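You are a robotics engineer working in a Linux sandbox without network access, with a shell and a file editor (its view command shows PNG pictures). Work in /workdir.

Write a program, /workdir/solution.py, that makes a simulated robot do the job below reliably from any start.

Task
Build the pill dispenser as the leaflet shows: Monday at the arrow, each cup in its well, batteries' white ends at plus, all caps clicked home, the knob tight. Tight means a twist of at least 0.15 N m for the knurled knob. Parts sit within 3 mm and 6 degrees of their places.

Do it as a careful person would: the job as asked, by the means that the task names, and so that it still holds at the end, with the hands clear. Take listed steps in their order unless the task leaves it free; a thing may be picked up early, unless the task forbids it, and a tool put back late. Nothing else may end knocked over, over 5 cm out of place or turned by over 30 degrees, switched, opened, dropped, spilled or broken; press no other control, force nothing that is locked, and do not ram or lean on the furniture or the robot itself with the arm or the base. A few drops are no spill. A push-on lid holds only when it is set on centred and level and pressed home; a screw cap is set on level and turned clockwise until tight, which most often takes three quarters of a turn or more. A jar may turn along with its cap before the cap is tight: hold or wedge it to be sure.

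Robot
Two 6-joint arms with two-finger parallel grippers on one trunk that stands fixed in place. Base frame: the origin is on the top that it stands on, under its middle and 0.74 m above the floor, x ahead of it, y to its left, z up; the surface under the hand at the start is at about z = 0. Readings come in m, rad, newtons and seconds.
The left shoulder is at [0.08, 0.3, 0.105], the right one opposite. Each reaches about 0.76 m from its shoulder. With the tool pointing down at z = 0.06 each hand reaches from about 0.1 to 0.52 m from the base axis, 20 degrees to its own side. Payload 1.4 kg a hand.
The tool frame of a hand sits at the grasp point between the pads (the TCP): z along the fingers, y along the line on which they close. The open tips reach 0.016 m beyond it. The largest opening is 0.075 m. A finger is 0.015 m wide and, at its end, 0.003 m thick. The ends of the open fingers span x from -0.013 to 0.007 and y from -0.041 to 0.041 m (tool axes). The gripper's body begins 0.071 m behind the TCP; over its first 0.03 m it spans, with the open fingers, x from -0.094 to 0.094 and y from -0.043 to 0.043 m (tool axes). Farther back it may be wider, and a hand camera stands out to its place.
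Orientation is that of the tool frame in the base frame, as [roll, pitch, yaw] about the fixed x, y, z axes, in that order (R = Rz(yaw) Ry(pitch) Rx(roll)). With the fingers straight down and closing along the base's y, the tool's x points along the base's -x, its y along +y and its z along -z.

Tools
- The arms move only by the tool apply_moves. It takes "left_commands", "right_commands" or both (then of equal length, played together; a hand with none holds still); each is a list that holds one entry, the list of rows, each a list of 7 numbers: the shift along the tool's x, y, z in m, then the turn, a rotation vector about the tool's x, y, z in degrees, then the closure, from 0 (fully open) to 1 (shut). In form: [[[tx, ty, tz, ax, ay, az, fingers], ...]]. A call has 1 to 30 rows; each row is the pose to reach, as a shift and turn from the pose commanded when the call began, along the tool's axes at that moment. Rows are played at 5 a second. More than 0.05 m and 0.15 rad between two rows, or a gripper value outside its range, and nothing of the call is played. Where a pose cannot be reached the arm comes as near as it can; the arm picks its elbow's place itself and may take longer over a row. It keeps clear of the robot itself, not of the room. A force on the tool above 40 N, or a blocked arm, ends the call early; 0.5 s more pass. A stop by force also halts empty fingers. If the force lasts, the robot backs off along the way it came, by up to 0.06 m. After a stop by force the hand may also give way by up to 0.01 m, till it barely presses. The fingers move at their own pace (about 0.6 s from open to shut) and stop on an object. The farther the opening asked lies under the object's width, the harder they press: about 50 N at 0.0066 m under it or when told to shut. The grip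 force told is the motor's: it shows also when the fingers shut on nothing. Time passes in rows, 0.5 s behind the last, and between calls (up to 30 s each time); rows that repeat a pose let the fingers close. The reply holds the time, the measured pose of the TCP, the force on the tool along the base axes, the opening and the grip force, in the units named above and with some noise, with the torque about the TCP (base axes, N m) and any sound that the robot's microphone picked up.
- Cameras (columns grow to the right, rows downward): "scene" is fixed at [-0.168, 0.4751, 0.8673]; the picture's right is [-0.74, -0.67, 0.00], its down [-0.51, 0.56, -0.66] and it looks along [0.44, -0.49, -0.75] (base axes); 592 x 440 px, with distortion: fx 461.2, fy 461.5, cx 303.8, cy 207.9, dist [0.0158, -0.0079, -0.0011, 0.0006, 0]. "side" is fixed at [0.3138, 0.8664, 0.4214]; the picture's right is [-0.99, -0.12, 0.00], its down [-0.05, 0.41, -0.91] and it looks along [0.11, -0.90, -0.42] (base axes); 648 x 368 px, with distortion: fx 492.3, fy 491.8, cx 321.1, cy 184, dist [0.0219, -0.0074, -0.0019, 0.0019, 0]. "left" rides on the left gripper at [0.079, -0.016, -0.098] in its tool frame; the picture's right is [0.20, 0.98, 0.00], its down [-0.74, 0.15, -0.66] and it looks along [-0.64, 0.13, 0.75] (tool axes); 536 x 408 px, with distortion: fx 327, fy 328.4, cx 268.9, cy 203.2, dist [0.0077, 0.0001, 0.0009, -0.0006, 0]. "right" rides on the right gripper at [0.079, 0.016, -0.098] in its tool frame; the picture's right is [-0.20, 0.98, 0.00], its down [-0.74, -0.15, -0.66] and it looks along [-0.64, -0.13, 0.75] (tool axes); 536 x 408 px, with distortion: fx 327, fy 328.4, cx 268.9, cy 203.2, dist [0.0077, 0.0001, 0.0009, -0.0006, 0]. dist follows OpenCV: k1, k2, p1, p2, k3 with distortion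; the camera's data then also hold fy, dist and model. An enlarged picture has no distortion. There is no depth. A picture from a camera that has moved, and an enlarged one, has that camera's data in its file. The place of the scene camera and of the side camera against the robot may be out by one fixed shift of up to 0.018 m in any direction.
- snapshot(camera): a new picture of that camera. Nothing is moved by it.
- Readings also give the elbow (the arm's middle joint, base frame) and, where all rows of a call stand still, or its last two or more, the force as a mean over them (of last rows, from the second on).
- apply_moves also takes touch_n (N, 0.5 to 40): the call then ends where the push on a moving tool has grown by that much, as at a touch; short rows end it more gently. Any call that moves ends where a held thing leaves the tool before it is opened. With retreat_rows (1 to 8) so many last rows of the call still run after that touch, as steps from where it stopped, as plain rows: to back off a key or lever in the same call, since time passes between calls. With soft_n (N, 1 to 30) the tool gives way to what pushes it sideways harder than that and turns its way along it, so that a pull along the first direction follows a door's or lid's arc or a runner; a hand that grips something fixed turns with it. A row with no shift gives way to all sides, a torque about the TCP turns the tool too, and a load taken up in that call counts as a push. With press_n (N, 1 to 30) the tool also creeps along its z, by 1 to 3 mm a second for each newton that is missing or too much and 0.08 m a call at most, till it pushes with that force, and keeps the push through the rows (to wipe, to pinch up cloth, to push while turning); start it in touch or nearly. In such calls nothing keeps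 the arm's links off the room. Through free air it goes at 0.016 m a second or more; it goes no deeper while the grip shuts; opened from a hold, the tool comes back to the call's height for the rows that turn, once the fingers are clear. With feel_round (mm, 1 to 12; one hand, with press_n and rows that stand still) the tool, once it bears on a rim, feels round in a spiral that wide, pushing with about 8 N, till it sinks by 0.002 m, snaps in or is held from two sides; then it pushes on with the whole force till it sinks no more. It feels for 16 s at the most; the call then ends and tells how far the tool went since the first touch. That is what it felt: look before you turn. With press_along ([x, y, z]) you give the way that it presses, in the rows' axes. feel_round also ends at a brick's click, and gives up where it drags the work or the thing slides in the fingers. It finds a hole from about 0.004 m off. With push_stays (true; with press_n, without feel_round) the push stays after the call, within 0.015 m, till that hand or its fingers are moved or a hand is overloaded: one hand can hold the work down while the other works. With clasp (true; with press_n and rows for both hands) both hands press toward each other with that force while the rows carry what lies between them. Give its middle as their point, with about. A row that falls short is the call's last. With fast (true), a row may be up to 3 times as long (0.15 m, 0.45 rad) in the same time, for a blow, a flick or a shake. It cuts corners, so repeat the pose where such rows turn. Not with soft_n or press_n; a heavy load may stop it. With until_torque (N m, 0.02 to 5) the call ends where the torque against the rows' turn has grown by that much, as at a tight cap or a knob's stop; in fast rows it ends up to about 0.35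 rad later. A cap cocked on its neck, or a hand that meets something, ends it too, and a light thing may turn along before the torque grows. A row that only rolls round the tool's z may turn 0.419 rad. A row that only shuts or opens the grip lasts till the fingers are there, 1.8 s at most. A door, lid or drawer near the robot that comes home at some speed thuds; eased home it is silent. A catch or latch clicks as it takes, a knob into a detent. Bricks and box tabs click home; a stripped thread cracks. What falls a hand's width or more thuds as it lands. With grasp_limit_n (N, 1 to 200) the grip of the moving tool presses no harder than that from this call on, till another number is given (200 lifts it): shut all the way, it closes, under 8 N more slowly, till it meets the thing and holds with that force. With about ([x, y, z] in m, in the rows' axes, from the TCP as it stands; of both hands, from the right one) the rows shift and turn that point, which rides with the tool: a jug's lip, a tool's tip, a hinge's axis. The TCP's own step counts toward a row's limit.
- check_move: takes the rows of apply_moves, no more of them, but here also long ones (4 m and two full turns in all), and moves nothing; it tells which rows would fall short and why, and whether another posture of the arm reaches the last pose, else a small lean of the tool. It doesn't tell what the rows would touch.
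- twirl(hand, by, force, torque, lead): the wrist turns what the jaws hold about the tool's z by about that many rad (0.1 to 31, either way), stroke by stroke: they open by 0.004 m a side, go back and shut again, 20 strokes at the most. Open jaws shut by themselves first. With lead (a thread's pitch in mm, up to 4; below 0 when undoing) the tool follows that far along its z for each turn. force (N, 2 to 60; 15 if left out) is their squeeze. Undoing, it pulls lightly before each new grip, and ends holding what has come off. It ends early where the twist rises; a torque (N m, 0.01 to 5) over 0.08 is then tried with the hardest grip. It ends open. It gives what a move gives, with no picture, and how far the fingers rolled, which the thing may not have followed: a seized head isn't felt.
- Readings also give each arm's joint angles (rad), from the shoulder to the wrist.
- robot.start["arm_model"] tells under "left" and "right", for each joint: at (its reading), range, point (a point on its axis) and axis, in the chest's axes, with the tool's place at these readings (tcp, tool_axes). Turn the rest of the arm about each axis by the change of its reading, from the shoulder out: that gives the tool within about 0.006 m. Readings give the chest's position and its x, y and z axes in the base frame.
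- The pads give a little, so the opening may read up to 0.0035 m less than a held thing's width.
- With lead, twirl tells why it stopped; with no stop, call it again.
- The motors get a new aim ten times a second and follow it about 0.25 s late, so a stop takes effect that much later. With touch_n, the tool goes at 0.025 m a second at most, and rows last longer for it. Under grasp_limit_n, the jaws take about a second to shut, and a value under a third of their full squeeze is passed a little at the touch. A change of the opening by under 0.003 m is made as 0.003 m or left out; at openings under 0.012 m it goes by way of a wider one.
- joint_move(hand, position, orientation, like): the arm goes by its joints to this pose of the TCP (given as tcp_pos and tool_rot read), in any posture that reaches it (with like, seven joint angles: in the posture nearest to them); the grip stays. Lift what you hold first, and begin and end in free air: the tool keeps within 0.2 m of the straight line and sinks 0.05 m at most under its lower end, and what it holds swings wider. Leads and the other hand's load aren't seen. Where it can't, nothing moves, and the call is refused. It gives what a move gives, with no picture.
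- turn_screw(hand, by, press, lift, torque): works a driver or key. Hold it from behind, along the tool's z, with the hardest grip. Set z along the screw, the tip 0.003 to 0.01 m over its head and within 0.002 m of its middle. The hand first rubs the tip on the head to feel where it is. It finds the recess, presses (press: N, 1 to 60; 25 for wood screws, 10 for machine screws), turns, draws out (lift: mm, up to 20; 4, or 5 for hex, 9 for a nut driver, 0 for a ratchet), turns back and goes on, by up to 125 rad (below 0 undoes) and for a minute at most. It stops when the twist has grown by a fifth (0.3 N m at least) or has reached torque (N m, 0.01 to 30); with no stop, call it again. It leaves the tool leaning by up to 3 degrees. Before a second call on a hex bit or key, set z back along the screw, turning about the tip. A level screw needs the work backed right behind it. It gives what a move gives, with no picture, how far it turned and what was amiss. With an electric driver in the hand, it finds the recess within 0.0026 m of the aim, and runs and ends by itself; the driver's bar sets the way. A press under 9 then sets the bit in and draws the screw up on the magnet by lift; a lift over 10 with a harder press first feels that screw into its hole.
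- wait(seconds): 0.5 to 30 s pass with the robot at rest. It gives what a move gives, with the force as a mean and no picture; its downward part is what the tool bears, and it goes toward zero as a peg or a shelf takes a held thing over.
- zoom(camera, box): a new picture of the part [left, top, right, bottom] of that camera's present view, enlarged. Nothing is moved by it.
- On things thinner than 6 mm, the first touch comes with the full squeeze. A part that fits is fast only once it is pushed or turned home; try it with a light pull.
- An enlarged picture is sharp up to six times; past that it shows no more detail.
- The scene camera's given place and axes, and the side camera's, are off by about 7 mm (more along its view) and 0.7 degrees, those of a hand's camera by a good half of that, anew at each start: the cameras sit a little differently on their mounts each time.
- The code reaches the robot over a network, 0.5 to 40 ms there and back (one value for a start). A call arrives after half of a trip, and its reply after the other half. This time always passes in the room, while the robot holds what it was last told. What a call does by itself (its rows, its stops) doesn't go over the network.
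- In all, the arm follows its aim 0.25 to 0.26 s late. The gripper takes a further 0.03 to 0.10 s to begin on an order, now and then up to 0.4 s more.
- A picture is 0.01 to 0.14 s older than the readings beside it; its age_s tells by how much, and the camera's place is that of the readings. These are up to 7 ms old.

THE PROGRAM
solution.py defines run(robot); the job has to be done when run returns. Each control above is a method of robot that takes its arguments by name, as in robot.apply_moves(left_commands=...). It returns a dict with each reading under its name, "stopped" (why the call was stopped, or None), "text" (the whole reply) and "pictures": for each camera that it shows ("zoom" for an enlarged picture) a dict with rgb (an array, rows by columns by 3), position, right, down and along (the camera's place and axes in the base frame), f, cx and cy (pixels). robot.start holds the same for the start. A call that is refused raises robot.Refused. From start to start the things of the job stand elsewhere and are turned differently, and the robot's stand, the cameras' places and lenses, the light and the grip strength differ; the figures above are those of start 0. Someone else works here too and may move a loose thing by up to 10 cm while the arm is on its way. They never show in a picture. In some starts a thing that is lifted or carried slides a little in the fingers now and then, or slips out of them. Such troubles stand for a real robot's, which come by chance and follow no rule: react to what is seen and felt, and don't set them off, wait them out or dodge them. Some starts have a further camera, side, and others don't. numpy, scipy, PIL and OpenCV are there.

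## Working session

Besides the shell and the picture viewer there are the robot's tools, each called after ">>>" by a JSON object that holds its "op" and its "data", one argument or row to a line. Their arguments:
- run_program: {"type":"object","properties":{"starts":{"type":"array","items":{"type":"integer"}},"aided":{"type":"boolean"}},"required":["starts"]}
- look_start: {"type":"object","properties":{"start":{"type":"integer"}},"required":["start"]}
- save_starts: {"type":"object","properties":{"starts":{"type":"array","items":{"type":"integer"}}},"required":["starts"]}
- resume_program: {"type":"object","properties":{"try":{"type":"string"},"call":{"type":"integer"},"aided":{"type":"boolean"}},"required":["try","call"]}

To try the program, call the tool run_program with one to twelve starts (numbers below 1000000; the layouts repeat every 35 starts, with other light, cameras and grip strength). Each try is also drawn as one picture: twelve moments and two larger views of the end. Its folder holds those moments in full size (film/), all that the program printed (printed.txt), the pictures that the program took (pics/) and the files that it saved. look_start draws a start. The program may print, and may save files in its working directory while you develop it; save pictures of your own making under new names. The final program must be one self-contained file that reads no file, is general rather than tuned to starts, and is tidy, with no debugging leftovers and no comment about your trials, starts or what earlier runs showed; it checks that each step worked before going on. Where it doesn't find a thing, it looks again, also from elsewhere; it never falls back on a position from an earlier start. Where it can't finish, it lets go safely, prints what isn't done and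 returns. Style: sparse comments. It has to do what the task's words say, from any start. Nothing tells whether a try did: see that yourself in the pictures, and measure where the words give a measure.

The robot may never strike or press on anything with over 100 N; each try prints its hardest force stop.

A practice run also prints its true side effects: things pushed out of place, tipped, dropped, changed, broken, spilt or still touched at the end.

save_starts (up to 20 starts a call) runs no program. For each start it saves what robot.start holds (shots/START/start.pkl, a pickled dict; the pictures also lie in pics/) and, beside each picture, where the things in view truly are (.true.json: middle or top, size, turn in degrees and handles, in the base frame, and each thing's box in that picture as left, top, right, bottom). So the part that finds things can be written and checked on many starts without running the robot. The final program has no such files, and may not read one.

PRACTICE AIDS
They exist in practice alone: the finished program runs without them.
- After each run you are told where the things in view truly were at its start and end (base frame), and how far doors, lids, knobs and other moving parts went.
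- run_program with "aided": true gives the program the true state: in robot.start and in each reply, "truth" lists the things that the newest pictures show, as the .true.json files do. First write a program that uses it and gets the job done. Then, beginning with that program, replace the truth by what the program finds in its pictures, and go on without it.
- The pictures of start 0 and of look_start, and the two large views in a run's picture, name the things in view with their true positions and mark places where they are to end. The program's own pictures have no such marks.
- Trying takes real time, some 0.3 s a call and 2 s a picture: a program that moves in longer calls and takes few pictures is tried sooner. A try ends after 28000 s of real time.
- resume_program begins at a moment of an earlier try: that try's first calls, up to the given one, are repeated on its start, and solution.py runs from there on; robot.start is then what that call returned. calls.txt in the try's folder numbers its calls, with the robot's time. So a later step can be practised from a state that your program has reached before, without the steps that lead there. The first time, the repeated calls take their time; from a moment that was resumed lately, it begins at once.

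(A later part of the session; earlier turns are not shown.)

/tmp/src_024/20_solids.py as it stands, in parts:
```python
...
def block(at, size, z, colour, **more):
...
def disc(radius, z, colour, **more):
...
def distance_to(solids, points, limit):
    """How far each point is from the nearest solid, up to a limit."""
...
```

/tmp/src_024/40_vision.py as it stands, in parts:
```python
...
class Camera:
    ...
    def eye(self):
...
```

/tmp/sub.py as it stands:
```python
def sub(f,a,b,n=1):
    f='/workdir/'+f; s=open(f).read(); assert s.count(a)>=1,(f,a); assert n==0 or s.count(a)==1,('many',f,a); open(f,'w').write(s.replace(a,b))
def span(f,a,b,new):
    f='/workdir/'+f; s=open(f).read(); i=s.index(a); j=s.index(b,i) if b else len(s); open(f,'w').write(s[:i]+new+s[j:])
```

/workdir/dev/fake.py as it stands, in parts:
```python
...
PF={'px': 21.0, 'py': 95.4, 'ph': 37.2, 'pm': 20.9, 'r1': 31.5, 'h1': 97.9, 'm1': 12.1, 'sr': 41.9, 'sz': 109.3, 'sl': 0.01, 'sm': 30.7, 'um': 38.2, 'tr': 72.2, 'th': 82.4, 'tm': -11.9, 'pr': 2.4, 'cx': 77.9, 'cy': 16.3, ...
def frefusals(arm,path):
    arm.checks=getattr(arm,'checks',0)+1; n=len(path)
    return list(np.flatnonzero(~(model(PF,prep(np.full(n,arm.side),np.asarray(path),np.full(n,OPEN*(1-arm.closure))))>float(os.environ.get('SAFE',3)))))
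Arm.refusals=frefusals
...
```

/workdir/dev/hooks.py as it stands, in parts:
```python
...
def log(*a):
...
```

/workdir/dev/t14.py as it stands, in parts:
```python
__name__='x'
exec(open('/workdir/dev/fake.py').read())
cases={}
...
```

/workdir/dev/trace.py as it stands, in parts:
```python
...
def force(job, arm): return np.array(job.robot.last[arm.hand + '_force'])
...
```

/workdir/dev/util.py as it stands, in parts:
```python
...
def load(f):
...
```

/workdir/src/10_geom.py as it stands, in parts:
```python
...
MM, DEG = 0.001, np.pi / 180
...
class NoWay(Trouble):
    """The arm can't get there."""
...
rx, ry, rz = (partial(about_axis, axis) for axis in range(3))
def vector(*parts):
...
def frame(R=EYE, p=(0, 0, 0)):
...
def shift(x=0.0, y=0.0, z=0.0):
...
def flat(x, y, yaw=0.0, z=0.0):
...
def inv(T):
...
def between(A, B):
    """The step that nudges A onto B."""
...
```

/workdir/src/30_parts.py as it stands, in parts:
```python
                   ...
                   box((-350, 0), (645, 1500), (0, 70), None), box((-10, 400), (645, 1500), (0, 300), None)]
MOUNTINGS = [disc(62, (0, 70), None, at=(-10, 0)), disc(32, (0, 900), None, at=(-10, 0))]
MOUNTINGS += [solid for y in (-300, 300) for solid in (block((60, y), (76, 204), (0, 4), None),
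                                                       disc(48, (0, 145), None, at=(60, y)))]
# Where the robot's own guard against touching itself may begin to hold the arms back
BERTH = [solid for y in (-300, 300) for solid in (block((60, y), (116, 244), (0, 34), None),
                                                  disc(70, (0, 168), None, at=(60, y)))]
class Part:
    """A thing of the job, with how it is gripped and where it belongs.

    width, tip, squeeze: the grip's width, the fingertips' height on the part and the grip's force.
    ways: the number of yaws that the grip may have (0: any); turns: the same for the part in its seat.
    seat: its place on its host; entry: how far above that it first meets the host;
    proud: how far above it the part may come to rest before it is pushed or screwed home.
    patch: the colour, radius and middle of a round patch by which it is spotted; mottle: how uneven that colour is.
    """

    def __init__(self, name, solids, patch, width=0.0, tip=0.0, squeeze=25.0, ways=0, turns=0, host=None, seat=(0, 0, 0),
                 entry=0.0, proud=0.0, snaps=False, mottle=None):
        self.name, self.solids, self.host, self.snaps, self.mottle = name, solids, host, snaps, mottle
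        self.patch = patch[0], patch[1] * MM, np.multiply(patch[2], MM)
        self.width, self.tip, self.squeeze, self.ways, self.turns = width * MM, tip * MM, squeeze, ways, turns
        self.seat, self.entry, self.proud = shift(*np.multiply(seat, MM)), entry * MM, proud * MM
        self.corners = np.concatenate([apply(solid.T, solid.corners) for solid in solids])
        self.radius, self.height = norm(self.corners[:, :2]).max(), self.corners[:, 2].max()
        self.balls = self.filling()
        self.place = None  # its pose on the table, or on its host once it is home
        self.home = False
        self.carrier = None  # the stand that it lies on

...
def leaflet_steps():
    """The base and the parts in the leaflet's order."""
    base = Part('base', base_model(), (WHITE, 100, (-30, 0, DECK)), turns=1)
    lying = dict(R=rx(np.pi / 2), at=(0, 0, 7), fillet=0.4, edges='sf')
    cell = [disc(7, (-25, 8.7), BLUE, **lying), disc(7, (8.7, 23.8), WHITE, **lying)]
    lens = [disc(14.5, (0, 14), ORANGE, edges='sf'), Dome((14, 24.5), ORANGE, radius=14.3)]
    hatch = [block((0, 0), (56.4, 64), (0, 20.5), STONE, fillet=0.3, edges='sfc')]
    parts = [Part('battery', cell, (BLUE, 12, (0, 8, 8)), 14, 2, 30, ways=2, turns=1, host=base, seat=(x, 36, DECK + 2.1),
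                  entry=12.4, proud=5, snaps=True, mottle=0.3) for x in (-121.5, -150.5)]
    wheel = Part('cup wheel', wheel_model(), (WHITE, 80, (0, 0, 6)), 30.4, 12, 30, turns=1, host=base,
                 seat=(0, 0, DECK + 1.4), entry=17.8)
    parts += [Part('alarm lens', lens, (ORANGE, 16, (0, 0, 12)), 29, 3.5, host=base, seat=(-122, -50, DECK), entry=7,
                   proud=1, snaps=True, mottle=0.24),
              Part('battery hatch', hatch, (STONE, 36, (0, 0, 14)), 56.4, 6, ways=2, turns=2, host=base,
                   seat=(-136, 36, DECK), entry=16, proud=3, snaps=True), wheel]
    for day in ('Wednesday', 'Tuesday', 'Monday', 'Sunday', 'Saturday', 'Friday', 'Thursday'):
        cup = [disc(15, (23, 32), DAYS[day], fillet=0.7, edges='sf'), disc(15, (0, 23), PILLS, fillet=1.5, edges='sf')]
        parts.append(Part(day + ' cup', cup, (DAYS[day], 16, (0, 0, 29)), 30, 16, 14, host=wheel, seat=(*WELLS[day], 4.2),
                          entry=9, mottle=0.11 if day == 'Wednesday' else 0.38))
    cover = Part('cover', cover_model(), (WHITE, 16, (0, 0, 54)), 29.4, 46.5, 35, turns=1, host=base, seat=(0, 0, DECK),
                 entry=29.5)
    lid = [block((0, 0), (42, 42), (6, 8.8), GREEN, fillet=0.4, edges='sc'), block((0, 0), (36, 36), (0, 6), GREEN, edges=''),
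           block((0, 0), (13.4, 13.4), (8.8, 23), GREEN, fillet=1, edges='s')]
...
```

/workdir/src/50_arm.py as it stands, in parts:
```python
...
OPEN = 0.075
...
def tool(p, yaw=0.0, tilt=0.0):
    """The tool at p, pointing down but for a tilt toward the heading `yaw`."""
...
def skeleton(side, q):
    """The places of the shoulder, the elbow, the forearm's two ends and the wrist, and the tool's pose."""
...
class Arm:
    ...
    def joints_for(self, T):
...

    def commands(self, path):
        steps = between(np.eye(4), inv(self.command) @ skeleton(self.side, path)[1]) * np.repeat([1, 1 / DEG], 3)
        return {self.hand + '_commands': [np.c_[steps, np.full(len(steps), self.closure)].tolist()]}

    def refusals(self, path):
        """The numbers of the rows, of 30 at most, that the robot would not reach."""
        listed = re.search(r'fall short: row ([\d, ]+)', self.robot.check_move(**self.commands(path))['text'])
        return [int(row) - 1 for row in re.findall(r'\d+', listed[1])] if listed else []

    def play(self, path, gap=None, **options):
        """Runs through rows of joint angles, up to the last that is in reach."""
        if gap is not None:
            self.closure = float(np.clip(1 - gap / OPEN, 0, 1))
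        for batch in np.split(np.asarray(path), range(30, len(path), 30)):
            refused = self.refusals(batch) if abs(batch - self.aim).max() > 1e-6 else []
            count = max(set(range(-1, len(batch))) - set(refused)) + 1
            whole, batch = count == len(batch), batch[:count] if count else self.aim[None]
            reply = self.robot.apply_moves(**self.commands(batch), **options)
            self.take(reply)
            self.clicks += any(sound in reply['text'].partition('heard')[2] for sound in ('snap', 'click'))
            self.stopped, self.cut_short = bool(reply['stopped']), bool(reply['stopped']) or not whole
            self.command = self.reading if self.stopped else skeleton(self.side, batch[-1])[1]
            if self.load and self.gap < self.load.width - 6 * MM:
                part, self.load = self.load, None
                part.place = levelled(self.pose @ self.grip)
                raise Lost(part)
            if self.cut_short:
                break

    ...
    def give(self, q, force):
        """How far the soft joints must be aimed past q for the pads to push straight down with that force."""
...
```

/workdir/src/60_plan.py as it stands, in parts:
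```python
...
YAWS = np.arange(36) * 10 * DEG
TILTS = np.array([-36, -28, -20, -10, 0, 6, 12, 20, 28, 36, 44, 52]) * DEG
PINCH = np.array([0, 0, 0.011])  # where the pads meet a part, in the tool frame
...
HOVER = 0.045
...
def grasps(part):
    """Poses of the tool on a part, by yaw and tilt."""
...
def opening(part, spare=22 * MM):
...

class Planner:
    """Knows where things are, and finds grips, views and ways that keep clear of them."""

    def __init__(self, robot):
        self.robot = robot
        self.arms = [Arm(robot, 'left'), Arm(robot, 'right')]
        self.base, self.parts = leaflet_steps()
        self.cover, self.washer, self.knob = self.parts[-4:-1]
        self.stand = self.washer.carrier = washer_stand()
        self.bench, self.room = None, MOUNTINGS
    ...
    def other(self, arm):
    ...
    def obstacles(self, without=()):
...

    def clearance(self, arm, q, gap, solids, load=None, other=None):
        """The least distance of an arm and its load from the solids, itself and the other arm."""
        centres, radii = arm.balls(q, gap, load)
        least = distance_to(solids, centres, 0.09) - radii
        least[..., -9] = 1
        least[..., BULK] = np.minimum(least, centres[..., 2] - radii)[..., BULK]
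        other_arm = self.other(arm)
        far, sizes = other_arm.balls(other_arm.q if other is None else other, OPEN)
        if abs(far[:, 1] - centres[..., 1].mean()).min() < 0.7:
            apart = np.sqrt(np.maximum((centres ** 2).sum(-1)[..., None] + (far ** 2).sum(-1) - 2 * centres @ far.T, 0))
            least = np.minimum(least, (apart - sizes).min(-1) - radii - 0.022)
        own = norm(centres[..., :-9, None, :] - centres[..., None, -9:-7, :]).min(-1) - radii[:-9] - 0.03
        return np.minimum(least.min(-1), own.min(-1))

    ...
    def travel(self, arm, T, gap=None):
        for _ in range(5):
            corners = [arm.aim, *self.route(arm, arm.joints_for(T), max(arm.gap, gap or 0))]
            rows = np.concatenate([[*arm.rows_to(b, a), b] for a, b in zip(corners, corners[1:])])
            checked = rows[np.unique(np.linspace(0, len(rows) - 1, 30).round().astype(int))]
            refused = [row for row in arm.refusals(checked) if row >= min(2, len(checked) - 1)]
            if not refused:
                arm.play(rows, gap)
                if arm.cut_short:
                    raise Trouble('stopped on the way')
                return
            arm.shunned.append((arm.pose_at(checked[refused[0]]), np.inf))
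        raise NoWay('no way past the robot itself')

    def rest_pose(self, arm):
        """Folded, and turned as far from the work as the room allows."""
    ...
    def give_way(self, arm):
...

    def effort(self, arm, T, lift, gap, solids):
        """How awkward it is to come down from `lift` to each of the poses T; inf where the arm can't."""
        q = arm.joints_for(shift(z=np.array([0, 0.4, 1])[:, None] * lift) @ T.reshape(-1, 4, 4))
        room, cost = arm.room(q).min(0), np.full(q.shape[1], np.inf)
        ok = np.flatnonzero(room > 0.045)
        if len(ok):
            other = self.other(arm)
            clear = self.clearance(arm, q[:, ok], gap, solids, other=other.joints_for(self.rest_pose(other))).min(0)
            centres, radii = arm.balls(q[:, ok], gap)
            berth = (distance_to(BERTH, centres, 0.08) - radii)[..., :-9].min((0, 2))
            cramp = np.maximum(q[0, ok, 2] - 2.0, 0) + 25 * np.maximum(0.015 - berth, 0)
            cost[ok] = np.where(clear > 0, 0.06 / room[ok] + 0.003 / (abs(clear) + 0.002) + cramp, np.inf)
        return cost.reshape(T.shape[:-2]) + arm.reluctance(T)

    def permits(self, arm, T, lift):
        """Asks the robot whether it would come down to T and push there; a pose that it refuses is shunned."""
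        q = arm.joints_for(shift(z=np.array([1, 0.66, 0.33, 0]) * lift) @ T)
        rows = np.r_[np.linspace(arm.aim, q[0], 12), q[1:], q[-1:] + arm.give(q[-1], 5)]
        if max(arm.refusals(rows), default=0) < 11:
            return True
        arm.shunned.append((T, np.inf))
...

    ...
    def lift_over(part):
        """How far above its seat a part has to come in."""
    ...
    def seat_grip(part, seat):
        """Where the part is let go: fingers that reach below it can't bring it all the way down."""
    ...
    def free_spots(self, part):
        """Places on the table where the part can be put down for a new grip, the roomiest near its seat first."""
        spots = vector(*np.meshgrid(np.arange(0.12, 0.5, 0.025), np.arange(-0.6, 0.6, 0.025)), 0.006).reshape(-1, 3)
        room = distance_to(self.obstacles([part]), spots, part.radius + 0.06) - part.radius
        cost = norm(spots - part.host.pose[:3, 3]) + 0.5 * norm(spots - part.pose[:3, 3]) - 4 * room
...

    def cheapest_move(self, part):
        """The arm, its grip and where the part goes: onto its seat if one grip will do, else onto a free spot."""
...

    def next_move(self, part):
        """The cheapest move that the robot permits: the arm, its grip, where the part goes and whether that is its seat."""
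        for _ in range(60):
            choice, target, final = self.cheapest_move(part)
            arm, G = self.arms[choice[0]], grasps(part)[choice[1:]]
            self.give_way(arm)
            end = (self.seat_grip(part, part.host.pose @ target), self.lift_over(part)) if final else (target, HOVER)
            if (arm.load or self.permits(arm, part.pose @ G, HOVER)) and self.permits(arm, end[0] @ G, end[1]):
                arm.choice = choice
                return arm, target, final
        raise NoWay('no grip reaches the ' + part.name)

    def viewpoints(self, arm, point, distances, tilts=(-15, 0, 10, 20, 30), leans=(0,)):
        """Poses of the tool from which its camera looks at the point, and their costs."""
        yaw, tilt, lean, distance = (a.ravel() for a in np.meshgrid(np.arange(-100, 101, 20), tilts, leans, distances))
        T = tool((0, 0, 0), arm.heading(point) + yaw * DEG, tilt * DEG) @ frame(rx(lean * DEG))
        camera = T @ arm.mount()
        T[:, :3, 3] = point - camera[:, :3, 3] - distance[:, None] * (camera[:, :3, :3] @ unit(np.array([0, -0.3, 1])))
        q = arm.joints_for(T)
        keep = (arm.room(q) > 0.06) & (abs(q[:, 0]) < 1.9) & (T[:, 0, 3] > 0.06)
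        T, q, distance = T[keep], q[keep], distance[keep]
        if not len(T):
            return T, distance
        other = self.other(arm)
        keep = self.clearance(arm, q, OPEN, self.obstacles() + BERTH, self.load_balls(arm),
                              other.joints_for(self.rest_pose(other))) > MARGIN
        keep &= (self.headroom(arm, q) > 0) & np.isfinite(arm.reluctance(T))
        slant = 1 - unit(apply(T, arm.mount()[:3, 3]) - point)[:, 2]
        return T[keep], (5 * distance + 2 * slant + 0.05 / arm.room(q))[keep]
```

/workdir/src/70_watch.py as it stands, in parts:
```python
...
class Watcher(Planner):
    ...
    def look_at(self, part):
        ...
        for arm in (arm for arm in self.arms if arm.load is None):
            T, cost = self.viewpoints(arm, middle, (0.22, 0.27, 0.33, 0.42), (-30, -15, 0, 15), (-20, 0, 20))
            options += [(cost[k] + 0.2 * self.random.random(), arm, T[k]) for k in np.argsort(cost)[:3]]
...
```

```bash
cd /workdir; cat > dev/t15.py <<'EOF'
import pickle,re,numpy as np,collections
C=pickle.load(open('/workdir/runs/028_start20/cases.pkl','rb'))
allr=[]
for key,rows in C.items():
    for r in rows:
        m=re.search(r'fall short: row ([\d, ]+)',r['text']); bad=[int(x) for x in re.findall(r'\d+',m[1])] if m else []
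        r['ok']=not(5 in bad or 6 in bad); r['low']=6 not in bad; r['why']=re.search(r'row \d+: ([^;]*)',r['text'])[1][-12:] if m else ''
    allr+=rows; ok=[r for r in rows if r['ok']]
    print('==',key,len(rows),'ok',len(ok),'low only',sum(r['low'] and not r['ok'] for r in rows),collections.Counter(r['why'] for r in rows if not r['ok']).most_common(3))
    for name,f in dict(plain=lambda r:r['mis']==0 and r['lean']==0 and r['off']==0,nolean=lambda r:r['lean']==0,any=lambda r:True).items():
        s=sorted([r for r in ok if f(r)],key=lambda r:-min(r['gd'],r['cl']+5,r['ft']+5))
        print('  ',name,len(s),' | '.join('a%d m%d t%d l%d o%d cl%.0f ft%.0f gd%.0f'%(r['arm'],r['mis'],r['tilt'],r['lean'],r['off'],r['cl'],r['ft'],r['gd']) for r in s[:4]))
for lo in range(-22,30,5):
    s=[r for r in allr if lo<=r['gd']<lo+5 and r['ft']>-15]
    if s: print('gd',lo,len(s),'%.2f'%np.mean([r['ok'] for r in s]),end='; ')
print()
for lo in range(-15,50,5):
    s=[r for r in allr if lo<=r['ft']<lo+5]
    if s: print('ft',lo,len(s),'%.2f'%np.mean([r['ok'] for r in s]),end='; ')
EOF
python dev/t15.py
```

```text
== (4, 0) 127 ok 24 low only 0 [("robot's body", 78), ('he other arm', 21), ('he shoulder)', 4)]
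   plain 0 
   nolean 1 a1 m20 t44 l0 o18 cl5 ft20 gd139
   any 24 a1 m40 t28 l-15 o18 cl23 ft18 gd129 | a1 m40 t36 l-15 o18 cl16 ft23 gd125 | a1 m40 t44 l-15 o18 cl5 ft28 gd122 | a1 m20 t44 l0 o18 cl5 ft20 gd139
== (5, 6) 115 ok 13 low only 0 [("robot's body", 76), ('he other arm', 26)]
   plain 4 a1 m0 t-20 l0 o0 cl5 ft3 gd2 | a1 m0 t-20 l0 o0 cl2 ft-3 gd5 | a1 m0 t-20 l0 o0 cl3 ft9 gd-4 | a1 m0 t-10 l0 o0 cl17 ft-7 gd-11
   nolean 4 a1 m0 t-20 l0 o0 cl5 ft3 gd2 | a1 m0 t-20 l0 o0 cl2 ft-3 gd5 | a1 m0 t-20 l0 o0 cl3 ft9 gd-4 | a1 m0 t-10 l0 o0 cl17 ft-7 gd-11
   any 13 a1 m0 t-20 l15 o0 cl0 ft21 gd7 | a1 m0 t-20 l15 o0 cl4 ft18 gd3 | a1 m0 t-20 l0 o0 cl5 ft3 gd2 | a1 m0 t-20 l0 o0 cl2 ft-3 gd5
== (7, 1) 227 ok 19 low only 3 [("robot's body", 176), ('he shoulder)', 22), ('he other arm', 10)]
   plain 0 
   nolean 7 a0 m40 t-10 l0 o-18 cl5 ft7 gd14 | a1 m20 t28 l0 o-18 cl5 ft13 gd102 | a1 m20 t36 l0 o-18 cl1 ft13 gd100 | a0 m40 t0 l0 o-18 cl4 ft-3 gd10
   any 19 a1 m20 t28 l-15 o-18 cl11 ft14 gd124 | a1 m0 t28 l-15 o-18 cl12 ft10 gd113 | a1 m0 t36 l-15 o-18 cl8 ft10 gd107 | a0 m40 t-10 l0 o-18 cl5 ft7 gd14
== (11, 0) 74 ok 10 low only 0 [("robot's body", 53), ('he other arm', 11)]
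   plain 1 a1 m0 t-10 l0 o0 cl3 ft-7 gd-14
   nolean 4 a1 m20 t-10 l0 o-18 cl5 ft18 gd-8 | a1 m0 t0 l0 o-18 cl13 ft-7 gd-10 | a1 m0 t-10 l0 o0 cl3 ft-7 gd-14 | a1 m0 t6 l0 o-18 cl20 ft-6 gd-18
   any 10 a1 m0 t0 l15 o-18 cl1 ft23 gd0 | a1 m20 t0 l15 o-18 cl3 ft28 gd-3 | a1 m0 t6 l15 o-18 cl8 ft23 gd-7 | a1 m20 t-10 l0 o-18 cl5 ft18 gd-8
== (18, 1) 41 ok 5 low only 2 [("robot's body", 25), ('he shoulder)', 11)]
   plain 0 
   nolean 1 a1 m40 t36 l0 o-18 cl2 ft29 gd2
   any 5 a0 m20 t0 l-15 o-18 cl5 ft54 gd3 | a1 m40 t36 l0 o-18 cl2 ft29 gd2 | a0 m0 t0 l-15 o-18 cl6 ft54 gd2 | a1 m40 t36 l-15 o-18 cl0 ft43 gd-0
== (17, 10) 159 ok 10 low only 3 [("robot's body", 149)]
   plain 4 a1 m0 t-36 l0 o0 cl7 ft18 gd3 | a1 m0 t-36 l0 o0 cl7 ft16 gd0 | a1 m0 t-36 l0 o0 cl7 ft14 gd-2 | a1 m0 t-36 l0 o0 cl7 ft12 gd-4
   nolean 4 a1 m0 t-36 l0 o0 cl7 ft18 gd3 | a1 m0 t-36 l0 o0 cl7 ft16 gd0 | a1 m0 t-36 l0 o0 cl7 ft14 gd-2 | a1 m0 t-36 l0 o0 cl7 ft12 gd-4
   any 10 a1 m0 t-28 l-15 o0 cl13 ft19 gd12 | a1 m0 t-28 l-15 o0 cl13 ft18 gd9 | a1 m0 t-28 l-15 o0 cl13 ft15 gd7 | a1 m0 t-20 l-15 o0 cl26 ft11 gd7
== (9, 3) 316 ok 72 low only 1 [('he shoulder)', 128), ("robot's body", 102), ('he other arm', 14)]
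   plain 0 
   nolean 13 a1 m90 t28 l0 o0 cl17 ft14 gd19 | a1 m90 t28 l0 o18 cl18 ft14 gd19 | a1 m90 t20 l0 o18 cl17 ft13 gd19 | a0 m10 t28 l0 o18 cl17 ft7 gd9
   any 72 a1 m90 t-10 l-15 o-18 cl18 ft20 gd24 | a1 m90 t28 l0 o0 cl17 ft14 gd19 | a1 m90 t28 l0 o18 cl18 ft14 gd19 | a1 m90 t20 l0 o18 cl17 ft13 gd19
gd -22 192 0.03; gd -17 113 0.03; gd -12 125 0.08; gd -7 98 0.18; gd -2 130 0.33; gd 3 69 0.42; gd 8 24 0.58; gd 13 9 0.56; gd 18 47 0.11; gd 23 15 0.07; gd 28 14 0.14; 
ft -15 84 0.06; ft -10 66 0.17; ft -5 127 0.06; ft 0 151 0.14; ft 5 144 0.08; ft 10 254 0.09; ft 15 114 0.30; ft 20 61 0.38; ft 25 14 0.64; ft 30 5 0.80; ft 35 1 1.00; ft 40 2 0.50; 
```

```bash
cd /workdir; python - <<'EOF'
exec(open('/workdir/dev/sub.py').read())
f='src/30_parts.py'
sub(f,"""    width, tip, squeeze: the grip's width, the fingertips' height on the part and the grip's force.
""","""    width, tip, squeeze: the grip's width, the fingertips' height on the part and the grip's force.
    length: how long the sides are on which it is gripped.
""")
sub(f,"entry=0.0, proud=0.0, snaps=False, mottle=None):","entry=0.0, proud=0.0, snaps=False, mottle=None, length=None):")
sub(f,"        self.seat, self.entry, self.proud =","        self.length = (length or width) * MM\n        self.seat, self.entry, self.proud =")
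sub(f,"entry=12.4, proud=5, snaps=True, mottle=0.3)","entry=12.4, proud=5, snaps=True, mottle=0.3, length=49)")
sub(f,"entry=16, proud=3, snaps=True), wheel]","entry=16, proud=3, snaps=True, length=64), wheel]")
span(f,"MOUNTINGS = [disc(62","# Where the robot's","""POLE = [disc(62, (0, 70), None, at=(-10, 0)), disc(32, (0, 900), None, at=(-10, 0))]
FEET = [solid for y in (-300, 300) for solid in (block((60, y), (76, 204), (0, 4), None),
                                                 disc(48, (0, 145), None, at=(60, y)))]
MOUNTINGS = POLE + FEET
""")
f='src/60_plan.py'
sub(f,'''class Planner:
    """Knows''','''def makeshift_grasps(part):
    """Yields grips that only do for moving a part: poses of the tool, their costs, the opening and the width held."""
    sides = [(90, part.width, part.length), (0, part.length, part.width)] if part.ways else [(0, part.width, part.width)]
    for (side, width, length), skew in itertools.product(sides, (0, -10, 10, -20, 20, -40, 40) if part.ways else (0,)):
        slope, reach = np.tan(abs(skew) * DEG), length / 2 - 8 * MM
        gap = width * np.hypot(1, slope) + 12 * MM * slope + 11 * MM
        if gap > OPEN + MM or width / 2 * slope > length / 2 - 2 * MM:
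            continue
        yaws = side * DEG + np.array([0, np.pi]) if part.ways else YAWS
        offsets = (0, -reach, reach) if part.length > part.width and reach > 0 else (0,)
        leans = np.array([0, -1, 1]) * min(15 * DEG, 9 * MM / gap) * (part.radius < 0.06)
        yaw, offset, tilt, lean = (a.ravel() for a in np.meshgrid(yaws, offsets, TILTS, leans))
        height = np.maximum(part.tip, (gap / 2 + 3 * MM) * abs(lean)) + 5 * MM + 3 * MM * abs(np.sin(tilt))
        G = flat(0, 0, yaw, height) @ tool(vector(offset, 0, 0), skew * DEG, tilt) @ frame(rx(lean)) @ shift(*-PINCH)
        yield G, 0.4 * slope + 8 * abs(offset) + abs(lean) + tilt ** 2, min(gap, OPEN), width


class Planner:
    """Knows''')
sub(f,"def clearance(self, arm, q, gap, solids, load=None, other=None):","def clearance(self, arm, q, gap, solids, load=None, other=None, berth=0.022):")
sub(f,"- radii - 0.022)","- radii - berth)")
sub(f,"def effort(self, arm, T, lift, gap, solids):","def effort(self, arm, T, lift, gap, solids, berth=0.022):")
sub(f,"clear = self.clearance(arm, q[:, ok], gap, solids, other=other.joints_for(self.rest_pose(other))).min(0)","clear = self.clearance(arm, q[:, ok], gap, solids, None, other.joints_for(self.rest_pose(other)), berth).min(0)")
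sub(f,"""            berth = (distance_to(BERTH, centres, 0.08) - radii)[..., :-9].min((0, 2))
            cramp = np.maximum(q[0, ok, 2] - 2.0, 0) + 25 * np.maximum(0.015 - berth, 0)
""","""            near = (distance_to(BERTH, centres, 0.08) - radii)[..., :-9].min((0, 2))
            cramp = np.maximum(q[0, ok, 2] - 2.0, 0) + 25 * np.maximum(0.015 - near, 0)
""")
sub(f,"def permits(self, arm, T, lift):","def permits(self, arm, T, lift, gap):")
sub(f,"""        rows = np.r_[np.linspace(arm.aim, q[0], 12), q[1:], q[-1:] + arm.give(q[-1], 5)]
        if max(arm.refusals(rows), default=0) < 11:
""","""        rows = np.r_[np.linspace(arm.aim, q[0], 20), q[1:], q[-1:] + arm.give(q[-1], 3)]
        if max(arm.refusals(rows, gap), default=0) < 19:
""")
span(f,"    def next_move(self","    def viewpoints",'''    def next_move(self, part):
        """The cheapest move that the robot permits: the arm, where the part goes and whether that is its seat."""
        for _ in range(40):
            choice, target, final = self.cheapest_move(part)
            arm, G, gap = self.arms[choice[0]], grasps(part)[choice[1:]], opening(part)
            self.give_way(arm)
            end, lift = (self.seat_grip(part, part.host.pose @ target), self.lift_over(part)) if final else (target, HOVER)
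            if (arm.load or self.permits(arm, part.pose @ G, HOVER, gap)) and self.permits(arm, end @ G, lift, gap):
                arm.choice = choice
                return arm, target, final
        raise NoWay('no grip reaches the ' + part.name)

    def makeshift_move(self, part):
        """The arm, the grip, its opening and its width for a part that lies too near the robot for a proper grip."""
        solids, options = [solid for solid in self.obstacles([part]) if solid not in FEET], []
        for arm, (G, costs, gap, width) in itertools.product(self.arms, makeshift_grasps(part)):
            costs = costs + self.effort(arm, part.pose @ G, 0.03, gap, solids, -0.01)
            options += [(cost, arm, pose, gap, width) for cost, pose in zip(costs, G) if np.isfinite(cost)]
        first = min(options, key=lambda option: option[0], default=[0, None])[1]
        for _, arm, G, gap, width in sorted(options, key=lambda option: (option[1] is not first, option[0]))[:400]:
            self.give_way(arm)
            if self.permits(arm, part.pose @ G, 0.03, gap):
                return arm, G, gap, width
        raise NoWay('no grip reaches the ' + part.name)

    def resting_place(self, arm):
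        """A pose on the table in which the arm can put its load down as it holds it."""
        part = arm.load
        spots = np.array(self.free_spots(part))
        poses = flat(spots[:, :1], spots[:, 1:2], YAWS)
        costs = self.effort(arm, poses @ inv(arm.grip), HOVER, opening(part), self.obstacles() + BERTH)
        costs += 0.05 * np.arange(len(spots))[:, None]
        if not np.isfinite(costs).any():
            raise NoWay('no place to put the ' + part.name + ' down')
        return poses[np.unravel_index(costs.argmin(), costs.shape)]

''')
sub(f,"room = distance_to(self.obstacles([part]), spots,","room = distance_to(self.obstacles([part]) + BERTH, spots,")
f='src/50_arm.py'
span(f,"    def commands(self","        return [int(row)",'''    def commands(self, path, closure):
        steps = between(np.eye(4), inv(self.command) @ skeleton(self.side, path)[1]) * np.repeat([1, 1 / DEG], 3)
        return {self.hand + '_commands': [np.c_[steps, np.full(len(steps), closure)].tolist()]}

    def refusals(self, path, gap=None):
        """The numbers of the rows, of 30 at most, that the robot would not reach."""
        reply = self.robot.check_move(**self.commands(path, self.closure if gap is None else 1 - gap / OPEN))
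        listed = re.search(r'fall short: row ([\\d, ]+)', reply['text'])
''')
sub(f,"self.robot.apply_moves(**self.commands(batch), **options)","self.robot.apply_moves(**self.commands(batch, self.closure), **options)")
sub('src/60_plan.py',"for row in arm.refusals(checked) if","for row in arm.refusals(checked, gap) if")
sub('src/70_watch.py',"(0.22, 0.27, 0.33, 0.42), (-30, -15, 0, 15), (-20, 0, 20))","(0.22, 0.27, 0.33, 0.42), (-30, -15, 0, 15, 30), (-20, 0, 20))")
sub('dev/fake.py',"def frefusals(arm,path):","def frefusals(arm,path,gap=None):")
sub('dev/fake.py',"np.full(n,OPEN*(1-arm.closure))","np.full(n,gap or OPEN*(1-arm.closure))")
EOF
sed -n '/^class Handler/,/^class Job/p' src/80_job.py | sed -n '/def shut/,$p'
```

```text
    def shut(arm, part):
        arm.play([arm.q])
        arm.set_gap(0, grasp_limit_n=part.squeeze)
        if abs(arm.gap - part.width + 1.2 * MM) > 2.5 * MM:
            raise Trouble('missed the ' + part.name)

    def grasp(self, arm, part):
        gap, G = opening(part), grasps(part)[arm.choice[1:]]
        self.aimed = arm, part.pose @ G
        self.travel(arm, self.above(arm, part.pose @ G, HOVER, gap), gap)
        pose = self.sight_part(arm, part, 6, 0)
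        self.approach(arm, pose @ G, min(part.height - part.tip, 0.016) + 0.004)
        pose = self.sight_part(arm, part, 2.1, (pose - part.pose)[2, 3])
        self.approach(arm, pose @ G, 1.5 * MM)
        self.centre(arm, pose @ G, np.array([1, 0.5, 0]) * MM, 1 * MM)
        self.shut(arm, part)
        view = arm.view(part.hull(pose, 0.008))
        sideways = (inv(view.hand) @ pose)[1, 3]
        pose = shift(*-sideways * view.hand[:3, 1]) @ pose
        fit = self.refit(arm, [view], part, pose, 0.3, 0.01 if not part.turns else 0.7 if part is self.cover else 2, 0.3)
        arm.load, arm.grip, part.carrier = part, inv(view.hand) @ fit.T, None

    def put_down(self, arm, pose):
        part, T = arm.load, pose @ inv(arm.grip)
        self.travel(arm, self.above(arm, T, HOVER, arm.gap))
        self.approach(arm, T, 0.01)
        self.lower(arm, T, np.arange(7.5, -13, -2.5) * MM)
        part.place = levelled(arm.pose @ arm.grip)
        self.let_go(arm, 22 * MM)

    def let_go(self, arm, spare):
        arm.play([arm.q])
        part, arm.load = arm.load, None
        arm.set_gap(opening(part, spare))
        self.rise(arm, HOVER)

    def fetch(self, part):
        """Takes a part in a grip that also does for its seat; returns the arm and the part's place on its host."""
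        if part is self.cover and not self.holder(part):
            self.inspect(part)
        for _ in range(4):
            arm, target, final = self.next_move(part)
            if arm.load is None:
                self.grasp(arm, part)
                self.rise(arm, HOVER)
            if final:
                return arm, target
            self.put_down(arm, target)
        raise Trouble('no grip brings the ' + part.name + ' to its seat')

    def back_off(self):
        """Lifts both hands clear of what they were at."""
        for arm in self.arms:
            if arm.load and arm.load.home:
                arm.load = None
            if self.headroom(arm, arm.q) < 0:
                arm.play([arm.q], None if arm.load or arm.gap < 5 * MM else min(arm.gap + 8 * MM, OPEN))
                self.rise(arm, HOVER)


class Job(Handler):
```

```bash
cd /workdir; python - <<'EOF'
import re,glob,collections,numpy as np
D=collections.defaultdict(list); G=[]
for f in glob.glob('/workdir/runs/02[24]_*/log.txt'):
    L=open(f).read().split('\n')
    for a,b in zip(L,L[1:]):
        if b.startswith('  done'):
            m=re.match(r'\s*\d+ refit (.*) ([\d.]+) n (\d+) \[(.*)\|',a)
            if m: D['cup' if m[1].endswith(' cup') else m[1]].append([float(m[2]),int(m[3])]+[float(x) for x in m[4].split()])
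        m=re.match(r'\s*(\d+) grip ([\d.]+) n',a); m2=re.match(r'\s*\d+ grip loose ([\d.]+) n (\d+) (.*)',b)
        if m and m2 and float(m2[1])>max(float(m[2])+0.15,0.4): G.append((f[14:25],m[1],m[2],m2[1],m2[2],m2[3]))
for k,v in D.items():
    v=np.array(v); print(k,len(v),'score',np.percentile(v[:,0],[0,10,50]).round(2),'n',v[:,1].min(),'xy',np.percentile(np.hypot(v[:,2],v[:,3]),[50,100]).round(1),'z',np.percentile(v[:,4],[0,50,100]))
for g in G: print(g)
EOF
for s in 16 20; do grep -n "stroke" runs/024_start$s/log.txt | tail -4 | cut -c1-160; grep "done" runs/024_start$s/log.txt | cut -c8-60 | tr '\n' ' '; echo; done
```

```text
battery 20 score [0.52 0.59 0.68] n 100.0 xy [0.5 1.3] z [0.2 0.6 1.8]
alarm lens 8 score [0.51 0.53 0.59] n 84.0 xy [0.9 1.5] z [-0.8  0.   1.4]
battery hatch 7 score [0.74 0.75 0.79] n 162.0 xy [1.1 1.3] z [0.  1.2 1.5]
cup wheel 7 score [0.78 0.78 0.83] n 276.0 xy [0.6 2. ] z [-0.9 -0.7  0. ]
cup 28 score [0.58 0.65 0.74] n 87.0 xy [1.4 2.3] z [-1.1  0.2  1.6]
cover 3 score [0.53 0.54 0.6 ] n 230.0 xy [1.3 2.6] z [0.5 1.1 1.3]
washer 2 score [0.   0.04 0.2 ] n 0.0 xy [1.3 1.5] z [-0.7  -0.65 -0.6 ]
knob 2 score [0.52 0.54 0.61] n 133.0 xy [2. 2.] z [-0.7  -0.15  0.4 ]
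window lid 2 score [0.77 0.77 0.79] n 152.0 xy [0.9 1.3] z [-0.9 -0.9 -0.9]
('024_start5/', '86', '0.53', '0.71', '34', '[ -0.6   0.1  -0.2 |  0.0  0.4   0.1] gap 13.1')
('024_start5/', '133', '0.61', '0.86', '57', '[  1.8   0.4  -2.4 |  0.0  2.5   0.2] gap 13.1')
('024_start5/', '164', '0.58', '0.76', '41', '[ -1.2  -0.0   1.9 | -0.0  1.5   0.0] gap 27.9')
('024_start5/', '311', '0.34', '0.50', '126', '[  3.8   0.2   0.3 |  0.0  3.1  -0.0] gap 28.6')
('024_start16', '161', '0.42', '0.61', '63', '[  0.5  -0.1  -1.7 |  0.0 -3.0  -0.0] gap 28.1')
('024_start16', '483', '0.54', '0.72', '89', '[ -1.6   0.1   2.2 | -0.1 -0.4   0.1] gap 29.1')
('024_start16', '812', '0.26', '0.42', '87', '[ -1.0  -0.1  -0.0 | -0.0  5.5   0.0] gap 23.2')
('024_start20', '115', '0.46', '0.70', '32', '[ -1.5  -0.2   0.0 | -0.0  0.2  -0.2] gap 13.1')
('024_start20', '216', '0.12', '0.69', '43', '[ -1.4  -0.2  -2.7 | -0.0  4.0   0.0] gap 27.9')
('024_start20', '223', '0.53', '0.71', '62', '[ -0.5  -0.1  -1.3 | -0.0 -6.6  -0.0] gap 27.9')
('024_start20', '526', '0.44', '0.61', '79', '[ -1.7  -0.2   2.1 | -0.0 -0.7  -0.0] gap 28.9')
('024_start6/', '135', '0.52', '0.71', '49', '[  2.1   0.0  -2.3 | -0.0  2.1  -0.1] gap 12.9')
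('024_start13', '114', '0.50', '0.68', '52', '[  1.4   0.3  -1.6 |  0.1  0.3   0.3] gap 13.2')
463:  stroke 976 19 [ -0.2  -2.4   1.2 | -0.4 -0.1   0.6] -0.9495526611030113 [-0.02, 0.04, 0.01] False
464:  stroke 982 19 [ -0.2  -2.8  -0.4 | -0.1  0.1   0.2] -0.6692411475473798 [0.04, 0.0, 0.03] False
466:  stroke 988 19 [ -3.7  -5.4   4.2 | -1.1 -0.0 109.6] 0.0 [0.19, 0.02, -0.05] True
468:  stroke 994 19 [ -2.3  -5.2   1.4 | -1.2 -0.2 108.1] 0.0 [0.06, -0.06, -0.11] True
TRUE [ -0.2  -0.6  -0.1 |  0.0  0.0   0.0] TRUE [ -0.2  -0.6  -0.1 |  0.0  0.0   0.0] TRUE [  0.3  -0.8   0.0 |  0.0  0.0  63.0] TRUE [  0.3  -0.6   0.0 |  0.0  0.0 180.0] TRUE [  0.2  -1.2   0.6 |  0.0  0.0   0.0] TRUE [  0.4  -0.5  -0.2 |  0.0  0.0 116.0] TRUE [  1.0  -0.6  -0.2 |  0.0  0.0 125.0] TRUE [  1.0   0.2  -0.2 |  0.0  0.0  92.0] TRUE [  1.8  -0.1  -0.2 |  0.0  0.0  42.0] TRUE [  0.7   0.7  -0.2 |  0.0  0.0  18.0] TRUE [  0.3  -0.9  -0.2 |  0.0  0.0 -85.0] TRUE [  0.3  -0.2  -0.2 |  0.0  0.0 -35.0] TRUE [  0.6   0.5   0.0 |  0.0  0.0   1.0] TRUE [ -0.9  -0.3  -0.0 |  0.0  0.0  28.0]  TRUE [  0.2   0.4  -0.3 | -0.0 -0.0 -179.0] 
468:  stroke 978 17 [  0.7  -1.0   0.6 | -0.4 -0.2  -0.1] -0.08728574677617049 [0.05, -0.06, 0.09] False
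469:  stroke 984 17 [  1.1  -0.3   1.1 | -0.4  0.0   0.1] -0.17302878269916805 [0.09, -0.03, 0.06] False
471:  stroke 990 17 [ -3.7  -4.1   2.0 | -0.9 -0.3  92.7] 0.0 [0.18, -0.02, -0.09] True
473:  stroke 996 17 [ -6.0  -5.5   4.5 | -0.9  0.4 110.0] 0.0 [0.05, 0.07, -0.06] True
TRUE [  0.2   0.2  -0.1 |  0.0  0.0  -1.0] TRUE [  0.2   0.2  -0.1 |  0.0  0.0   0.0] TRUE [ -0.3   0.1   0.0 |  0.0  0.0  -7.0] TRUE [  0.7  -0.3   0.0 |  0.0  0.0   0.0] TRUE [  1.0  -0.6   0.6 |  0.0  0.0  -1.0] TRUE [ -0.6   0.1  -0.2 |  0.0  0.0 -32.0] TRUE [ -1.5  -0.4  -0.2 |  0.0  0.0  90.0] TRUE [  1.0   1.1  -0.2 |  0.0  0.0  33.0] TRUE [  0.4  -0.0  -0.2 |  0.0  0.0 -14.0] TRUE [ -1.3  -0.0  -0.2 |  0.0  0.0   4.0] TRUE [  0.5   0.2  -0.2 |  0.0  0.0 -14.0] TRUE [  0.3  -0.2  -0.2 |  0.0  0.0 170.0] TRUE [  0.5  -0.8   0.0 |  0.0  0.0   0.0] TRUE [  0.0  -0.6  -0.0 |  0.0  0.0  18.0]  TRUE [  0.3   0.3  -0.3 |  0.0  0.0  91.0] 
```

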